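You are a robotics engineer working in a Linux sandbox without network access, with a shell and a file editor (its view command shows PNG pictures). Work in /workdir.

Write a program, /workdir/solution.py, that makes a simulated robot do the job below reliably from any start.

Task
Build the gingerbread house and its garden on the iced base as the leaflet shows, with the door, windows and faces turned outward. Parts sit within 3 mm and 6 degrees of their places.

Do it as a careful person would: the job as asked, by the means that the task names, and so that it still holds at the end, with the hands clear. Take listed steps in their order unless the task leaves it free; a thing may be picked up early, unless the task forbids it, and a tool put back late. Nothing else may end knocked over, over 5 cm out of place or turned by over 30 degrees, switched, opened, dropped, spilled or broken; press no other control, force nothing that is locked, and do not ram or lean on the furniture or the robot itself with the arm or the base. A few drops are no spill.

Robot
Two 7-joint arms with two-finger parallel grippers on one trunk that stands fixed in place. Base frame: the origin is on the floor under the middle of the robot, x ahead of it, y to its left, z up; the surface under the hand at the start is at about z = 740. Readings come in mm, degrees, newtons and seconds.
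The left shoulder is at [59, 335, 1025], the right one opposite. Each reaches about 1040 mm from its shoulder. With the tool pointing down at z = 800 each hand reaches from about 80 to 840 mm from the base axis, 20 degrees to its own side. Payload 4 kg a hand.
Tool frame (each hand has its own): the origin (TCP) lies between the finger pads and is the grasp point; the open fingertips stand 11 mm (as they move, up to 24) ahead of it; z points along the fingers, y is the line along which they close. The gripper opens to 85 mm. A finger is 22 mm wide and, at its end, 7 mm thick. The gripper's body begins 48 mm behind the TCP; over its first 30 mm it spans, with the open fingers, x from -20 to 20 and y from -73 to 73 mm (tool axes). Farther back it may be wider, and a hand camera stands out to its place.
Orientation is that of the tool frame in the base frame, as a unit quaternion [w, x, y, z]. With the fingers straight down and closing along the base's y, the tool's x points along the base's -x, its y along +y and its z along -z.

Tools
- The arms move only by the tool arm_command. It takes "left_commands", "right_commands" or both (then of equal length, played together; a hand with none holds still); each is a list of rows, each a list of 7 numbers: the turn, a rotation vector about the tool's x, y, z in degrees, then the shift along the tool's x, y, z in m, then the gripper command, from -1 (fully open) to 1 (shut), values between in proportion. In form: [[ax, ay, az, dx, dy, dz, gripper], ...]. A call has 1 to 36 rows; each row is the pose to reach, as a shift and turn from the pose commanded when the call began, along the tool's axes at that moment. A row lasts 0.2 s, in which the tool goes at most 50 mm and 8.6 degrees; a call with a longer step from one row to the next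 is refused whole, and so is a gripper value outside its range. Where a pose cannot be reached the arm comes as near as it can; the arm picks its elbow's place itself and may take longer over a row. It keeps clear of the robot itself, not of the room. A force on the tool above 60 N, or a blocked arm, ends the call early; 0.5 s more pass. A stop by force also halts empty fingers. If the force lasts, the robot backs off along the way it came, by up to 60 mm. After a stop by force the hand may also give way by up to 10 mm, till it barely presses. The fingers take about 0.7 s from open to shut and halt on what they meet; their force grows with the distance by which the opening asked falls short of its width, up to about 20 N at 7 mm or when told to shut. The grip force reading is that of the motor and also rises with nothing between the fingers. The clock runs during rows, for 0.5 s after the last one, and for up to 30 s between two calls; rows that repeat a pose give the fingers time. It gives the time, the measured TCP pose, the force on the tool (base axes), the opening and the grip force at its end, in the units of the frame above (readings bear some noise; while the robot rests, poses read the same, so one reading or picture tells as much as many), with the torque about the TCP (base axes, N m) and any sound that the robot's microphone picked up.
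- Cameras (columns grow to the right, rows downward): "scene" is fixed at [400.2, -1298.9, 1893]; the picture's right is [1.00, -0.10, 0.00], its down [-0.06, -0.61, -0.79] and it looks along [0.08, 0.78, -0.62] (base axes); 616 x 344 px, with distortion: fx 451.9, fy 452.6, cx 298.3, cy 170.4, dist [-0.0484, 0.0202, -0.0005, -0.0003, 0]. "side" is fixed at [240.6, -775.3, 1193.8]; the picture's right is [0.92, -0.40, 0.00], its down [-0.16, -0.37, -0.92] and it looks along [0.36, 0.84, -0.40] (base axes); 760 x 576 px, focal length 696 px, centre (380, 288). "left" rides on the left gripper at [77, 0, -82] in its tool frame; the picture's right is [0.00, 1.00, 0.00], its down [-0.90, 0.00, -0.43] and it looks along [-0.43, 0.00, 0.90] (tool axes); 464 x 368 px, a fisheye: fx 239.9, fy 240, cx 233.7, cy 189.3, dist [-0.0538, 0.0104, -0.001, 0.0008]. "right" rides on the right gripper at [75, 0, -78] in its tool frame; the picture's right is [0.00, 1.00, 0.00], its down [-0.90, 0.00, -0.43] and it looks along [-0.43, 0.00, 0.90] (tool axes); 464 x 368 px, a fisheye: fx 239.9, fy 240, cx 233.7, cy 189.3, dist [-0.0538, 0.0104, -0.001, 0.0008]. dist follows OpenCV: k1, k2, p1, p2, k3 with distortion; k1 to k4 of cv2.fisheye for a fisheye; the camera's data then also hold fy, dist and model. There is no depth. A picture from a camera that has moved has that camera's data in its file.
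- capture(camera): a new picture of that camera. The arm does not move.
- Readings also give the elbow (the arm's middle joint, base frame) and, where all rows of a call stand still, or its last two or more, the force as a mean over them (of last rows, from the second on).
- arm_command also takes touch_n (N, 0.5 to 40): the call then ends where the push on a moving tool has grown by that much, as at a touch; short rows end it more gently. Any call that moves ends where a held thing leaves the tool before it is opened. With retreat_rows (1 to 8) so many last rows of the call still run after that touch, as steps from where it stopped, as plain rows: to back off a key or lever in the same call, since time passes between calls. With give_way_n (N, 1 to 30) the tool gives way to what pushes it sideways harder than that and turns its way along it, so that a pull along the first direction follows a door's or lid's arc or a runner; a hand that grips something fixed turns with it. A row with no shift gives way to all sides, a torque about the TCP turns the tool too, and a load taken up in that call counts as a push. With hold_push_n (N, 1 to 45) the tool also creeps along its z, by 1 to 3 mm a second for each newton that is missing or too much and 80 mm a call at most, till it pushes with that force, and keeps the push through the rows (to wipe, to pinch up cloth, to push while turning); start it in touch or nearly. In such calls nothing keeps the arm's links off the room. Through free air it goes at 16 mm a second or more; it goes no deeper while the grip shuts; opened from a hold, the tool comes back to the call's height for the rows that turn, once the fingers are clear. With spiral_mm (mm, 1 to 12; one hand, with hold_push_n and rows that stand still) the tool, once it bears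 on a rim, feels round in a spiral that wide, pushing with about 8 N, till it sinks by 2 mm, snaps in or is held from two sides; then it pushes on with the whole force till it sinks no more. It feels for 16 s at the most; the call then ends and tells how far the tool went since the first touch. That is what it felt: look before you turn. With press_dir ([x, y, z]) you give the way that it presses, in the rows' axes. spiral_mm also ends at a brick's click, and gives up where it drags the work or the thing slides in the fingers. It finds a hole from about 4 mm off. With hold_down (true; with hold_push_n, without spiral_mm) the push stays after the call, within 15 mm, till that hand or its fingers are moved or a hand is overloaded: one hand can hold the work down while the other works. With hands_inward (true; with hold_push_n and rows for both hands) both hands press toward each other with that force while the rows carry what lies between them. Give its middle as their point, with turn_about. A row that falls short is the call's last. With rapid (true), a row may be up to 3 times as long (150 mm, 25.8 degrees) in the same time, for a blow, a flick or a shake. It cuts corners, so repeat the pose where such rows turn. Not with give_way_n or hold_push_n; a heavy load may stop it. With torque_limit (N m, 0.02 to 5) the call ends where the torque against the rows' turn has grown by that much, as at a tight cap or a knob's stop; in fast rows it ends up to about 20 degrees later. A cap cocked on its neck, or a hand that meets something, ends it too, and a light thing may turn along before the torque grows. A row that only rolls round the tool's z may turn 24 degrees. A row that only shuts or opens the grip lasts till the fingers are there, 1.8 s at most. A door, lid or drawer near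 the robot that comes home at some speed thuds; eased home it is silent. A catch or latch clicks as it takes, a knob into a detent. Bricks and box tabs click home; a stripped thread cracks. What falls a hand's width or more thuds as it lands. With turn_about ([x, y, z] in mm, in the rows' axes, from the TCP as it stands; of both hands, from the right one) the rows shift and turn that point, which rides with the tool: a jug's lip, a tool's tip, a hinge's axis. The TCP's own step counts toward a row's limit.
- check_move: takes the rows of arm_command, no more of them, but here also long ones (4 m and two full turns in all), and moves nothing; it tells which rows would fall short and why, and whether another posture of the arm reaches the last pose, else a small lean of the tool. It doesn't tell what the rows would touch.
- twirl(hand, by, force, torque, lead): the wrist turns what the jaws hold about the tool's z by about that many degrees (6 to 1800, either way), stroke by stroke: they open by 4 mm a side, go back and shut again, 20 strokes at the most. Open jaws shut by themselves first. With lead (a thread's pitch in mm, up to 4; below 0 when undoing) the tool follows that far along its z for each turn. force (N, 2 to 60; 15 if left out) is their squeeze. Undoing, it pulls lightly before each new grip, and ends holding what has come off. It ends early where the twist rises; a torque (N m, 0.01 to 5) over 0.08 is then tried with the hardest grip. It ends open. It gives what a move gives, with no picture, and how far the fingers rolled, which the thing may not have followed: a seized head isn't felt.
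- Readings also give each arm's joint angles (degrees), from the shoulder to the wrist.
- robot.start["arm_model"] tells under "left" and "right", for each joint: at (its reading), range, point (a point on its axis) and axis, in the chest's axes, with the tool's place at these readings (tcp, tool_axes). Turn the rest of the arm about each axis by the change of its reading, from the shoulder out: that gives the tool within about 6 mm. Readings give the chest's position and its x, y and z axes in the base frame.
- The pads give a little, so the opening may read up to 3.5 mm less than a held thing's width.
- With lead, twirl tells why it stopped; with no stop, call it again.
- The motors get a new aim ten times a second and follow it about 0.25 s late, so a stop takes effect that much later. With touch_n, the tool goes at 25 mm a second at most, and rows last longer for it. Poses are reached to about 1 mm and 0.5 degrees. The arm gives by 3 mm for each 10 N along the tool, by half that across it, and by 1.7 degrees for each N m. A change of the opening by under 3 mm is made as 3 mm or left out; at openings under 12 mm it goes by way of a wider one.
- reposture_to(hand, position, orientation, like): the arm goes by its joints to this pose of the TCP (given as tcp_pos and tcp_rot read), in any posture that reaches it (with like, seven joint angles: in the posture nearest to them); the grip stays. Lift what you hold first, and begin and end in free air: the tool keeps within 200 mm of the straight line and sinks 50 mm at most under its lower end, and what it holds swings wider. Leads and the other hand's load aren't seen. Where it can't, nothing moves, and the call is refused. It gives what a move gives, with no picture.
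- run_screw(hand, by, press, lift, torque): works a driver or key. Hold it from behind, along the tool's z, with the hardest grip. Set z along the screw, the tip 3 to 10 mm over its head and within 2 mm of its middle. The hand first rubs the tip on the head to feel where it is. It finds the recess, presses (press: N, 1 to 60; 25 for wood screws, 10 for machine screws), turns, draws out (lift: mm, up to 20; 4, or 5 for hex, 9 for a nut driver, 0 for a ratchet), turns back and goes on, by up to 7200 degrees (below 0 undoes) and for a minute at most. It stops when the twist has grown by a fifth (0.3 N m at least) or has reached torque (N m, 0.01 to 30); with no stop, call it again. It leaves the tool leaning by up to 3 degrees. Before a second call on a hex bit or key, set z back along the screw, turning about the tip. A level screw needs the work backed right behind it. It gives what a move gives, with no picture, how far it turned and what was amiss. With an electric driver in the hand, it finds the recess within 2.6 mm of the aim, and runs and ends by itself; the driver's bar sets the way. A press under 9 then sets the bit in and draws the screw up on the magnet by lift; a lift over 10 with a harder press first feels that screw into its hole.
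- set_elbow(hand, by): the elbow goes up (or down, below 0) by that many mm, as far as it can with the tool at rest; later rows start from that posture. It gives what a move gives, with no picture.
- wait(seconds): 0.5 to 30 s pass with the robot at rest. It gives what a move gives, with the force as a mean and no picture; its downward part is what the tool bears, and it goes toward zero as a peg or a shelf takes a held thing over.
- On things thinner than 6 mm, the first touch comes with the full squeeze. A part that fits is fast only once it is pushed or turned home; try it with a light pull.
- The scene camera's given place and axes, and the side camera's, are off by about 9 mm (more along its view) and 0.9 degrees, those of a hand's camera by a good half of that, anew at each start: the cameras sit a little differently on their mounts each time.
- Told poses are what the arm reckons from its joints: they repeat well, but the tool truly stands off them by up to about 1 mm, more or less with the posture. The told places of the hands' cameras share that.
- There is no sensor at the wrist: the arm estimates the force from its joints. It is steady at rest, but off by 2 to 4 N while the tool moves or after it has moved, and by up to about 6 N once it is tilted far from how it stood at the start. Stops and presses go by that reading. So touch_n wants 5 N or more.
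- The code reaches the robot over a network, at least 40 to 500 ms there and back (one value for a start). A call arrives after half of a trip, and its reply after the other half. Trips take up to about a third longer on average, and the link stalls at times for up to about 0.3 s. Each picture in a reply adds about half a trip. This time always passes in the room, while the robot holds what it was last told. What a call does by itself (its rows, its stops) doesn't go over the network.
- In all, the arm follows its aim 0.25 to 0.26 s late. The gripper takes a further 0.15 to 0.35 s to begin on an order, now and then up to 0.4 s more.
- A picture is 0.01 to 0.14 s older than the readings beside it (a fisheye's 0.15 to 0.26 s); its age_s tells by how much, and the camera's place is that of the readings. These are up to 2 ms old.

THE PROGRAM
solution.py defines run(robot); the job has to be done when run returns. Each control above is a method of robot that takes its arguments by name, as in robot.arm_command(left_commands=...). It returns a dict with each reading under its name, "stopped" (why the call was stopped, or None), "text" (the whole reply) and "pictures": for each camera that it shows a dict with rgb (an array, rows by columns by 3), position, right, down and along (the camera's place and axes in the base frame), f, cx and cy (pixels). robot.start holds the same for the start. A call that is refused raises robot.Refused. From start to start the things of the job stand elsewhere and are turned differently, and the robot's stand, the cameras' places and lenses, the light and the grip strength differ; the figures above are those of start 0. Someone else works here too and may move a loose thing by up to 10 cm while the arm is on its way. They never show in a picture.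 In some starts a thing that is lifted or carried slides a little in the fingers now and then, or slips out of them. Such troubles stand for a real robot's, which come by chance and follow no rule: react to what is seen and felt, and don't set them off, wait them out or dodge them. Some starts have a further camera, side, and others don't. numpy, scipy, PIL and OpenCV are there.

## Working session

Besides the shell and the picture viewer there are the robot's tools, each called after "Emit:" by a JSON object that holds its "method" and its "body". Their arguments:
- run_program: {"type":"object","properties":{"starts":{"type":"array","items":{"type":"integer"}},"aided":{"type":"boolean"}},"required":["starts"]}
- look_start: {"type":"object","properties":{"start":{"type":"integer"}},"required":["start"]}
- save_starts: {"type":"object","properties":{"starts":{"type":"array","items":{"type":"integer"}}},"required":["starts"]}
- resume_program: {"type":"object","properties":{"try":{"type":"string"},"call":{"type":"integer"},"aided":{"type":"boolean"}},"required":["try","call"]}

Start 0 reads:
time_s: 0.0
left_tcp_pos: [504.6, 200.4, 1033.8]
left_tcp_rot: [0.0, 0.001, 1.0, 0.001]
left_ft_force: [0.0, 0.0, 0.0]
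left_ft_torque: [0.0, 0.0, 0.0]
left_gripper_width: 85.2
left_finger_force: 0.0
left_joint angles: [-14.0, 29.7, -49.9, 80.0, 22.7, 80.6, 144.2]
left_elbow: [255.9, 387.0, 1393.0]
right_tcp_pos: [422.0, -182.3, 1096.2]
right_tcp_rot: [0.001, 0.0, 1.0, 0.001]
right_ft_force: [0.0, 0.0, 0.0]
right_ft_torque: [0.0, 0.0, 0.0]
right_gripper_width: 85.2
right_finger_force: 0.0
right_joint angles: [-19.3, 18.4, -57.4, 83.9, 15.5, 86.0, 142.2]
right_elbow: [177.9, -379.9, 1426.1]
chest position: [0.1, 0.0, 1024.9]
chest axes: [[1.0, 0.0, 0.0], [0.0, 1.0, 0.0], [0.0, 0.0, 1.0]]
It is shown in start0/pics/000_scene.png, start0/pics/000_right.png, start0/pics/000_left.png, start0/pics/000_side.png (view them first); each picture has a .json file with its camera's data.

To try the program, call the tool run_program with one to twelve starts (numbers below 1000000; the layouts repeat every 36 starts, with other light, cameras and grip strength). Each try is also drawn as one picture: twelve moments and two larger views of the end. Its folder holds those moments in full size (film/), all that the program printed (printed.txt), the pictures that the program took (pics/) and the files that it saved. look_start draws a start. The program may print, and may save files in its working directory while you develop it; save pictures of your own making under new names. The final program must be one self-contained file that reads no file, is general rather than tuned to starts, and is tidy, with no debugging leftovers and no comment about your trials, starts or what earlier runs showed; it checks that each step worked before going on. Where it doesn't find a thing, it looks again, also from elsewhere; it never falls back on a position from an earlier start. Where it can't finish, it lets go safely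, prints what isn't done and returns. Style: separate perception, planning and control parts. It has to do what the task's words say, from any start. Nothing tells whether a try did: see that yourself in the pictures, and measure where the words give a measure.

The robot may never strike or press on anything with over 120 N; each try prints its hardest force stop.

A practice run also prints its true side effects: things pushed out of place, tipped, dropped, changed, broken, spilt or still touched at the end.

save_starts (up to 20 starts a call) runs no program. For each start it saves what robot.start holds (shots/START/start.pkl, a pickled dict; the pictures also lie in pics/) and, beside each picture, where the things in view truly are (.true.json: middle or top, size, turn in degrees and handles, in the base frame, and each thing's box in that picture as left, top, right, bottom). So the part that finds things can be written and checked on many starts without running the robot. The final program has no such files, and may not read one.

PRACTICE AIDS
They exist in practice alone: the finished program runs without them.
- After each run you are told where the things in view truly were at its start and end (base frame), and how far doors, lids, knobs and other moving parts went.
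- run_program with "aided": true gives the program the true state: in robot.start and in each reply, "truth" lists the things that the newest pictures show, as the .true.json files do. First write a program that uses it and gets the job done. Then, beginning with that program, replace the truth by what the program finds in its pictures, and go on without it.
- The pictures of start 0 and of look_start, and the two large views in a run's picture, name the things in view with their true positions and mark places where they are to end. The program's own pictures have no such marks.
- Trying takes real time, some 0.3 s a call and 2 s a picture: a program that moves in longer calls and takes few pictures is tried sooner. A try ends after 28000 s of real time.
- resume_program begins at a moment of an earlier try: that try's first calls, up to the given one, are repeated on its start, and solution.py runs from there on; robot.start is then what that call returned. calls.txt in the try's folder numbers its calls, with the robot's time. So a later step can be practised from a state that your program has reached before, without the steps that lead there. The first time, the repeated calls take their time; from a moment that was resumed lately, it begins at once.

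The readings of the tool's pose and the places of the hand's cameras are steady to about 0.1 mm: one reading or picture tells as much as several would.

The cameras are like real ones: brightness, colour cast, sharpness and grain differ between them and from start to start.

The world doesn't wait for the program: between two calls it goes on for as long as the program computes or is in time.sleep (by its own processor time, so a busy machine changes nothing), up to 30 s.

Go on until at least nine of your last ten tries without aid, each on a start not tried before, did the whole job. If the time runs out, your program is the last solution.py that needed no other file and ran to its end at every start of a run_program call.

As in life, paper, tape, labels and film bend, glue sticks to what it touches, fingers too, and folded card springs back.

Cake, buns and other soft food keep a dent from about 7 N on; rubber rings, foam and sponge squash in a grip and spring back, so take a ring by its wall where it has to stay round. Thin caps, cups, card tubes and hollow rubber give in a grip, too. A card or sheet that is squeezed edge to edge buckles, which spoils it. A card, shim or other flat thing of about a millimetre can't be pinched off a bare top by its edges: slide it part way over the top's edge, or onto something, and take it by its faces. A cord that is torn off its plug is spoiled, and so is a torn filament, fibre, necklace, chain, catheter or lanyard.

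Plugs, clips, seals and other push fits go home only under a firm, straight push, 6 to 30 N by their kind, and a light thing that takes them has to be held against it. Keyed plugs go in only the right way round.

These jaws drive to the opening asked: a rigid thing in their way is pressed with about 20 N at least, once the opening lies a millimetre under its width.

```bash
cd /workdir; ls -laR . | head -60; for f in start0/pics/*.json; do echo $f; cat $f; echo; done; nproc; python3 --version
```

```text
.:
total 16
drwxr-xr-x  4 agent agent 4096 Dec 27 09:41 .
drwxr-xr-x 22 root  root  4096 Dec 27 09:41 ..
drwxr-xr-x  2 agent agent 4096 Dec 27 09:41 pics
drwxr-xr-x  3 agent agent 4096 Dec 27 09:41 start0

./pics:
total 8
drwxr-xr-x 2 agent agent 4096 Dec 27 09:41 .
drwxr-xr-x 4 agent agent 4096 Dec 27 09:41 ..

./start0:
total 12
drwxr-xr-x 3 agent agent 4096 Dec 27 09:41 .
drwxr-xr-x 4 agent agent 4096 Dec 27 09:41 ..
drwxr-xr-x 2 agent agent 4096 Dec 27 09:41 pics

./start0/pics:
total 1528
drwxr-xr-x 2 agent agent   4096 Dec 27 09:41 .
drwxr-xr-x 3 agent agent   4096 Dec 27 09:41 ..
-rw-r--r-- 1 agent agent    269 Jan  1  1970 000_left.json
-rw-r--r-- 1 agent agent 269947 Jan  1  1970 000_left.png
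-rw-r--r-- 1 agent agent    270 Jan  1  1970 000_right.json
-rw-r--r-- 1 agent agent 267152 Jan  1  1970 000_right.png
-rw-r--r-- 1 agent agent    277 Jan  1  1970 000_scene.json
-rw-r--r-- 1 agent agent 313621 Jan  1  1970 000_scene.png
-rw-r--r-- 1 agent agent    197 Jan  1  1970 000_side.json
-rw-r--r-- 1 agent agent 681244 Jan  1  1970 000_side.png
start0/pics/000_left.json
{"position": [426.7, 201.0, 1114.6], "right": [0.0004, 1.0, 0.0014], "down": [0.9025, -0.0011, 0.4308], "along": [0.4308, 0.0011, -0.9025], "f": 239.9, "cx": 233.7, "cy": 189.3, "fy": 240.0, "dist": [-0.0538, 0.0104, -0.001, 0.0008], "model": "fisheye", "age_s": 0.181}
start0/pics/000_right.json
{"position": [347.0, -182.4, 1173.9], "right": [-0.0001, 1.0, 0.0009], "down": [0.9021, -0.0003, 0.4316], "along": [0.4316, 0.0008, -0.9021], "f": 239.9, "cx": 233.7, "cy": 189.3, "fy": 240.0, "dist": [-0.0538, 0.0104, -0.001, 0.0008], "model": "fisheye", "age_s": 0.21}
start0/pics/000_scene.json
{"position": [400.2, -1298.9, 1893.0], "right": [0.9951, -0.099, 0.0], "down": [-0.0609, -0.6121, -0.7885], "along": [0.0781, 0.7846, -0.6151], "f": 451.9, "cx": 298.3, "cy": 170.4, "fy": 452.6, "dist": [-0.0484, 0.0202, -0.0005, -0.0003, 0], "model": "radial", "age_s": 0.045}
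start0/pics/000_side.json
{"position": [240.6, -775.3, 1193.8], "right": [0.9175, -0.3978, 0.0], "down": [-0.1594, -0.3676, -0.9162], "along": [0.3645, 0.8406, -0.4007], "f": 695.6, "cx": 380.0, "cy": 288.0, "age_s": 0.046}
2
Python 3.13.15
```

View /workdir/start0/pics/000_scene.png

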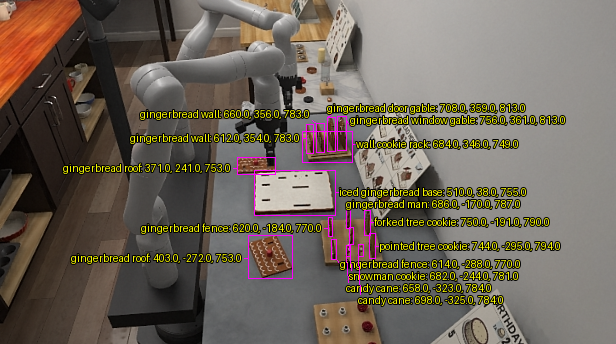

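View /workdir/start0/pics/000_right.png

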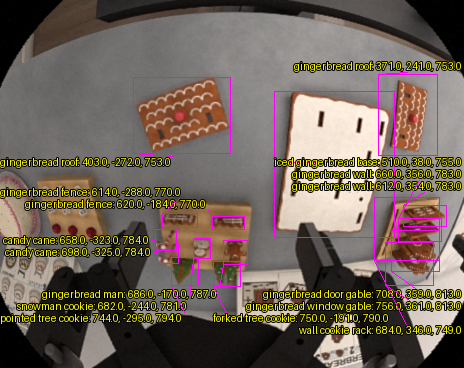

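View /workdir/start0/pics/000_left.png

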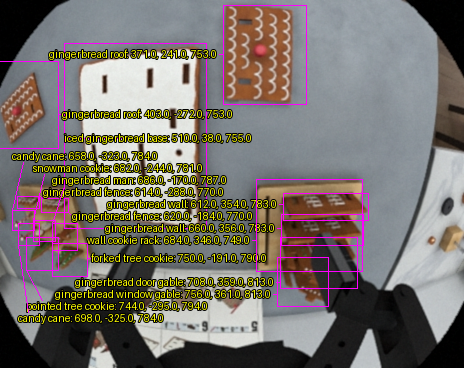

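View /workdir/start0/pics/000_side.png

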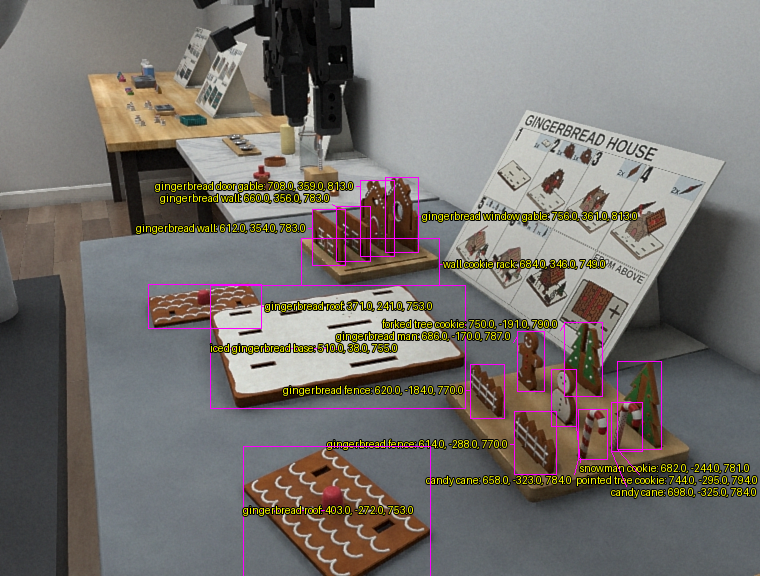

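Emit:
{"method": "save_starts", "body": {"starts": [0,1,2,3,4,5,6,7,8,9,10,11,12,13,14,15,16,17,18,19]}}

```text
shots/0: start.pkl, pics/000_scene.true.json, pics/000_right.true.json, pics/000_left.true.json, pics/000_side.true.json
shots/1: start.pkl, pics/000_scene.true.json, pics/000_right.true.json, pics/000_left.true.json, pics/000_side.true.json
shots/2: start.pkl, pics/000_scene.true.json, pics/000_right.true.json, pics/000_left.true.json, pics/000_side.true.json
shots/3: start.pkl, pics/000_scene.true.json, pics/000_right.true.json, pics/000_left.true.json, pics/000_side.true.json
shots/4: start.pkl, pics/000_scene.true.json, pics/000_right.true.json, pics/000_left.true.json, pics/000_side.true.json
shots/5: start.pkl, pics/000_scene.true.json, pics/000_right.true.json, pics/000_left.true.json, pics/000_side.true.json
shots/6: start.pkl, pics/000_scene.true.json, pics/000_right.true.json, pics/000_left.true.json, pics/000_side.true.json
shots/7: start.pkl, pics/000_scene.true.json, pics/000_right.true.json, pics/000_left.true.json, pics/000_side.true.json
shots/8: start.pkl, pics/000_scene.true.json, pics/000_right.true.json, pics/000_left.true.json, pics/000_side.true.json
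shots/9: start.pkl, pics/000_scene.true.json, pics/000_right.true.json, pics/000_left.true.json, pics/000_side.true.json
shots/10: start.pkl, pics/000_scene.true.json, pics/000_right.true.json, pics/000_left.true.json, pics/000_side.true.json
shots/11: start.pkl, pics/000_scene.true.json, pics/000_right.true.json, pics/000_left.true.json, pics/000_side.true.json
shots/12: start.pkl, pics/000_scene.true.json, pics/000_right.true.json, pics/000_left.true.json, pics/000_side.true.json
shots/13: start.pkl, pics/000_scene.true.json, pics/000_right.true.json, pics/000_left.true.json, pics/000_side.true.json
shots/14: start.pkl, pics/000_scene.true.json, pics/000_right.true.json, pics/000_left.true.json, pics/000_side.true.json
shots/15: start.pkl, pics/000_scene.true.json, pics/000_right.true.json, pics/000_left.true.json, pics/000_side.true.json
shots/16: start.pkl, pics/000_scene.true.json, pics/000_right.true.json, pics/000_left.true.json, pics/000_side.true.json
shots/17: start.pkl, pics/000_scene.true.json, pics/000_right.true.json, pics/000_left.true.json, pics/000_side.true.json
shots/18: start.pkl, pics/000_scene.true.json, pics/000_right.true.json, pics/000_left.true.json, pics/000_side.true.json
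shots/19: start.pkl, pics/000_scene.true.json, pics/000_right.true.json, pics/000_left.true.json, pics/000_side.true.json
```

Emit:
{"method": "look_start", "body": {"start": 1}}

```text
time_s: 0.0
left_tcp_pos: [528.7, 124.2, 1027.5]
left_tcp_rot: [0.0, 0.0, 1.0, 0.0]
left_ft_force: [0.0, 0.0, 0.0]
left_ft_torque: [0.0, 0.0, 0.0]
left_gripper_width: 85.2
left_finger_force: 0.0
left_joint angles: [7.6, 31.7, -28.5, 70.8, 14.7, 81.0, 145.2]
left_elbow: [277.0, 307.1, 1384.1]
right_tcp_pos: [451.0, -303.0, 1063.3]
right_tcp_rot: [0.0, -0.001, 1.0, 0.0]
right_ft_force: [0.0, 0.0, 0.0]
right_ft_torque: [0.0, 0.0, 0.0]
right_gripper_width: 85.2
right_finger_force: 0.1
right_joint angles: [-46.7, 34.8, -86.6, 88.8, 34.7, 89.1, 140.3]
right_elbow: [213.0, -509.0, 1373.8]
chest position: [0.2, -0.0, 1024.8]
chest axes: [[1.0, 0.0004, 0.0], [-0.0004, 1.0, 0.0], [0.0, 0.0, 1.0]]
pictures: runs/002_start1/pics/000_scene.png, runs/002_start1/pics/000_right.png, runs/002_start1/pics/000_left.png, runs/002_start1/pics/000_side.png
```

```bash
cd /workdir; cat shots/0/pics/000_scene.true.json; echo; python3 -c "
import pickle
d=pickle.load(open('shots/0/start.pkl','rb'))
for k,v in d.items():
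    if k=='pictures':
        for c,p in v.items(): print(c,{a:(b if a!='rgb' else b.shape) for a,b in p.items()})
    else: print(k,v)
"; pip list 2>/dev/null; free -g
```

```text
{"time_s": 0.0, "things": [{"name": "iced gingerbread base", "centre": [510.0, 38.0, 755.0], "size": [300.0, 220.0, 16.0], "yaw": 178.0, "tilt": 4, "foot_top_z": [740.0, 770.0], "box": [254, 170, 335, 215]}, {"name": "gingerbread wall", "centre": [612.0, 354.0, 783.0], "size": [136.0, 7.0, 74.0], "yaw": -87.0, "tilt": 0, "foot_top_z": [746.0, 820.0], "box": [306, 124, 313, 153]}, {"name": "gingerbread wall", "centre": [660.0, 356.0, 783.0], "size": [136.0, 7.0, 74.0], "yaw": -87.0, "tilt": 0, "foot_top_z": [746.0, 820.0], "box": [316, 123, 324, 152]}, {"name": "gingerbread door gable", "centre": [708.0, 359.0, 813.0], "size": [132.0, 7.0, 134.0], "yaw": -87.0, "tilt": 0, "foot_top_z": [746.0, 880.0], "box": [327, 117, 335, 151]}, {"name": "gingerbread window gable", "centre": [756.0, 361.0, 813.0], "size": [132.0, 7.0, 134.0], "yaw": -87.0, "tilt": 0, "foot_top_z": [746.0, 880.0], "box": [337, 116, 346, 150]}, {"name": "gingerbread fence", "centre": [620.0, -184.0, 770.0], "size": [68.0, 7.0, 47.0], "yaw": -93.0, "tilt": 0, "foot_top_z": [746.0, 793.0], "box": [328, 217, 332, 236]}, {"name": "gingerbread fence", "centre": [614.0, -288.0, 770.0], "size": [68.0, 7.0, 47.0], "yaw": -93.0, "tilt": 0, "foot_top_z": [746.0, 793.0], "box": [331, 239, 336, 259]}, {"name": "gingerbread man", "centre": [686.0, -170.0, 787.0], "size": [50.0, 7.0, 81.0], "yaw": -93.0, "tilt": 0, "foot_top_z": [746.0, 827.0], "box": [346, 210, 350, 228]}, {"name": "snowman cookie", "centre": [682.0, -244.0, 781.0], "size": [40.0, 7.0, 71.0], "yaw": -93.0, "tilt": 0, "foot_top_z": [746.0, 817.0], "box": [349, 227, 353, 244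]}, {"name": "forked tree cookie", "centre": [750.0, -191.0, 790.0], "size": [66.0, 7.0, 88.0], "yaw": -93.0, "tilt": 0, "foot_top_z": [746.0, 834.0], "box": [364, 210, 370, 235]}, {"name": "pointed tree cookie", "centre": [744.0, -295.0, 794.0], "size": [66.0, 7.0, 96.0], "yaw": -93.0, "tilt": 0, "foot_top_z": [746.0, 842.0], "box": [369, 233, 375, 258]}, {"name": "gingerbread roof", "centre": [371.0, 241.0, 753.0], "size": [104.0, 160.0, 26.0], "yaw": 89.0, "tilt": 0, "foot_top_z": [740.0, 766.0], "handles": [[371.0, 241.0, 756.0]], "box": [237, 157, 275, 174]}, {"name": "candy cane", "centre": [658.0, -323.0, 784.0], "size": [30.0, 8.0, 77.0], "yaw": -93.0, "tilt": 4, "foot_top_z": [744.0, 823.0], "box": [346, 245, 350, 256]}, {"name": "gingerbread roof", "centre": [403.0, -272.0, 753.0], "size": [104.0, 160.0, 26.0], "yaw": -164.0, "tilt": 0, "foot_top_z": [740.0, 766.0], "handles": [[403.0, -272.0, 756.0]], "box": [248, 235, 292, 278]}, {"name": "candy cane", "centre": [698.0, -325.0, 784.0], "size": [30.0, 8.0, 77.0], "yaw": -93.0, "tilt": 4, "foot_top_z": [744.0, 823.0], "box": [358, 244, 363, 256]}, {"name": "wall cookie rack", "centre": [684.0, 346.0, 749.0], "size": [200.0, 190.0, 18.0], "yaw": -87.0, "tilt": 0, "foot_top_z": [740.0, 758.0], "box": [302, 131, 352, 162]}]}
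stopped None
text time_s: 0.0
left_tcp_pos: [504.6, 200.4, 1033.8]
left_tcp_rot: [0.0, 0.001, 1.0, 0.001]
left_ft_force: [0.0, 0.0, 0.0]
left_ft_torque: [0.0, 0.0, 0.0]
left_gripper_width: 85.2
left_finger_force: 0.0
left_joint angles: [-14.0, 29.7, -49.9, 80.0, 22.7, 80.6, 144.2]
left_elbow: [255.9, 387.0, 1393.0]
right_tcp_pos: [422.0, -182.3, 1096.2]
right_tcp_rot: [0.001, 0.0, 1.0, 0.001]
right_ft_force: [0.0, 0.0, 0.0]
right_ft_torque: [0.0, 0.0, 0.0]
right_gripper_width: 85.2
right_finger_force: 0.0
right_joint angles: [-19.3, 18.4, -57.4, 83.9, 15.5, 86.0, 142.2]
right_elbow: [177.9, -379.9, 1426.1]
chest position: [0.1, 0.0, 1024.9]
chest axes: [[1.0, 0.0, 0.0], [0.0, 1.0, 0.0], [0.0, 0.0, 1.0]]
time_s 0.0
left_tcp_pos [504.6, 200.4, 1033.8]
left_tcp_rot [0.0, 0.001, 1.0, 0.001]
left_ft_force [0.0, 0.0, 0.0]
left_ft_torque [0.0, 0.0, 0.0]
left_gripper_width 85.2
left_finger_force 0.0
left_joint angles [-14.0, 29.7, -49.9, 80.0, 22.7, 80.6, 144.2]
left_elbow [255.9, 387.0, 1393.0]
right_tcp_pos [422.0, -182.3, 1096.2]
right_tcp_rot [0.001, 0.0, 1.0, 0.001]
right_ft_force [0.0, 0.0, 0.0]
right_ft_torque [0.0, 0.0, 0.0]
right_gripper_width 85.2
right_finger_force 0.0
right_joint angles [-19.3, 18.4, -57.4, 83.9, 15.5, 86.0, 142.2]
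right_elbow [177.9, -379.9, 1426.1]
chest position [0.1, 0.0, 1024.9]
chest axes [[1.0, 0.0, 0.0], [0.0, 1.0, 0.0], [0.0, 0.0, 1.0]]
scene {'position': array([  400.2, -1298.9,  1893. ]), 'right': array([ 0.9951, -0.099 ,  0.    ]), 'down': array([-0.0609, -0.6121, -0.7885]), 'along': array([ 0.0781,  0.7846, -0.6151]), 'f': 451.9, 'cx': 298.3, 'cy': 170.4, 'fy': 452.6, 'dist': array([-0.0484,  0.0202, -0.0005, -0.0003,  0.    ]), 'model': 'radial', 'age_s': 0.045, 'rgb': (344, 616, 3)}
right {'position': array([ 347. , -182.4, 1173.9]), 'right': array([-1.e-04,  1.e+00,  9.e-04]), 'down': array([ 9.021e-01, -3.000e-04,  4.316e-01]), 'along': array([ 4.316e-01,  8.000e-04, -9.021e-01]), 'f': 239.9, 'cx': 233.7, 'cy': 189.3, 'fy': 240.0, 'dist': array([-0.0538,  0.0104, -0.001 ,  0.0008]), 'model': 'fisheye', 'age_s': 0.21, 'rgb': (368, 464, 3)}
left {'position': array([ 426.7,  201. , 1114.6]), 'right': array([4.0e-04, 1.0e+00, 1.4e-03]), 'down': array([ 0.9025, -0.0011,  0.4308]), 'along': array([ 0.4308,  0.0011, -0.9025]), 'f': 239.9, 'cx': 233.7, 'cy': 189.3, 'fy': 240.0, 'dist': array([-0.0538,  0.0104, -0.001 ,  0.0008]), 'model': 'fisheye', 'age_s': 0.181, 'rgb': (368, 464, 3)}
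side {'position': array([ 240.6, -775.3, 1193.8]), 'right': array([ 0.9175, -0.3978,  0.    ]), 'down': array([-0.1594, -0.3676, -0.9162]), 'along': array([ 0.3645,  0.8406, -0.4007]), 'f': 695.6, 'cx': 380.0, 'cy': 288.0, 'age_s': 0.046, 'rgb': (576, 760, 3)}
arm_model {'left': {'at': [-13.99, 29.73, -49.94, 80.02, 22.71, 80.62, 144.2], 'range': [[-175.0, 175.0], [-126.0, 126.0], [-175.0, 175.0], [2.0, 145.0], [-175.0, 175.0], [-117.0, 117.0], [-175.0, 175.0]], 'point': [[60.0, 330.0, -128.4], [58.7, 335.2, 0.0], [158.4, 366.6, 182.7], [256.5, 386.8, 367.8], [420.1, 261.4, 336.1], [504.7, 200.1, 318.7], [504.6, 200.3, 151.3]], 'axis': [[0.0, 0.0, -1.0], [-0.2417, 0.9703, 0.0], [0.4812, 0.1199, 0.8684], [0.4893, 0.7852, -0.3795], [0.7998, -0.5775, -0.1638], [0.5857, 0.8106, 0.0015], [0.0002, 0.0017, -1.0]], 'slides': [False, False, False, False, False, False, False], 'tcp': [504.7, 200.5, 9.2], 'tool_axes': [[-1.0, 0.0009, -0.0002], [0.0009, 1.0, 0.0017], [0.0002, 0.0017, -1.0]]}, 'right': {'at': [-19.29, 18.43, -57.41, 83.92, 15.46, 85.97, 142.17], 'range': [[-175.0, 175.0], [-126.0, 126.0], [-175.0, 175.0], [2.0, 145.0], [-175.0, 175.0], [-117.0, 117.0], [-175.0, 175.0]], 'point': [[60.0, -330.0, -128.4], [58.2, -335.1, 0.0], [118.9, -363.1, 199.6], [178.0, -380.1, 400.9], [338.6, -247.7, 388.2], [422.0, -182.8, 380.9], [422.0, -182.4, 213.5]], 'axis': [[0.0, 0.0, 1.0], [0.3304, 0.9438, 0.0], [-0.2985, 0.1045, -0.9487], [-0.5764, 0.7725, 0.2664], [-0.788, -0.6118, 0.0688], [-0.6132, 0.7899, 0.0006], [-0.0009, -0.0014, 1.0]], 'slides': [False, False, False, False, False, False, False], 'tcp': [422.1, -182.2, 71.4], 'tool_axes': [[-1.0, 0.0001, -0.0009], [0.0001, 1.0, 0.0014], [0.0009, 0.0014, -1.0]]}}
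               total        used        free      shared  buff/cache   available
Mem:               3           0           3           0           0           3
Swap:              0           0           0
```

View /workdir/runs/002_start1/pics/000_side.png

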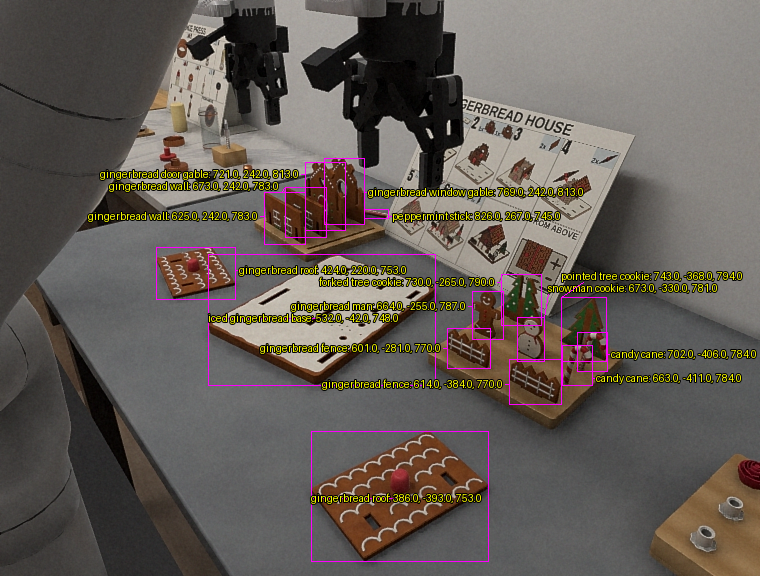

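View /workdir/shots/0/pics/000_side.png

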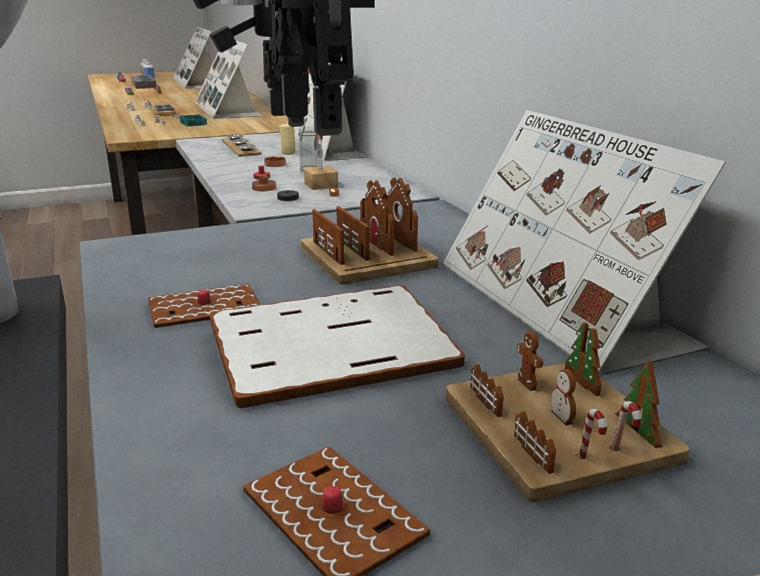

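Emit:
{"method": "save_starts", "body": {"starts": [20,21,22,23,24,25,26,27,28,29,30,31,32,33,34,35]}}

```text
shots/20: start.pkl, pics/000_scene.true.json, pics/000_right.true.json, pics/000_left.true.json, pics/000_side.true.json
shots/21: start.pkl, pics/000_scene.true.json, pics/000_right.true.json, pics/000_left.true.json, pics/000_side.true.json
shots/22: start.pkl, pics/000_scene.true.json, pics/000_right.true.json, pics/000_left.true.json, pics/000_side.true.json
shots/23: start.pkl, pics/000_scene.true.json, pics/000_right.true.json, pics/000_left.true.json, pics/000_side.true.json
shots/24: start.pkl, pics/000_scene.true.json, pics/000_right.true.json, pics/000_left.true.json, pics/000_side.true.json
shots/25: start.pkl, pics/000_scene.true.json, pics/000_right.true.json, pics/000_left.true.json, pics/000_side.true.json
shots/26: start.pkl, pics/000_scene.true.json, pics/000_right.true.json, pics/000_left.true.json, pics/000_side.true.json
shots/27: start.pkl, pics/000_scene.true.json, pics/000_right.true.json, pics/000_left.true.json, pics/000_side.true.json
shots/28: start.pkl, pics/000_scene.true.json, pics/000_right.true.json, pics/000_left.true.json, pics/000_side.true.json
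shots/29: start.pkl, pics/000_scene.true.json, pics/000_right.true.json, pics/000_left.true.json, pics/000_side.true.json
shots/30: start.pkl, pics/000_scene.true.json, pics/000_right.true.json, pics/000_left.true.json, pics/000_side.true.json
shots/31: start.pkl, pics/000_scene.true.json, pics/000_right.true.json, pics/000_left.true.json, pics/000_side.true.json
shots/32: start.pkl, pics/000_scene.true.json, pics/000_right.true.json, pics/000_left.true.json, pics/000_side.true.json
shots/33: start.pkl, pics/000_scene.true.json, pics/000_right.true.json, pics/000_left.true.json, pics/000_side.true.json
shots/34: start.pkl, pics/000_scene.true.json, pics/000_right.true.json, pics/000_left.true.json, pics/000_side.true.json
shots/35: start.pkl, pics/000_scene.true.json, pics/000_right.true.json, pics/000_left.true.json, pics/000_side.true.json
```

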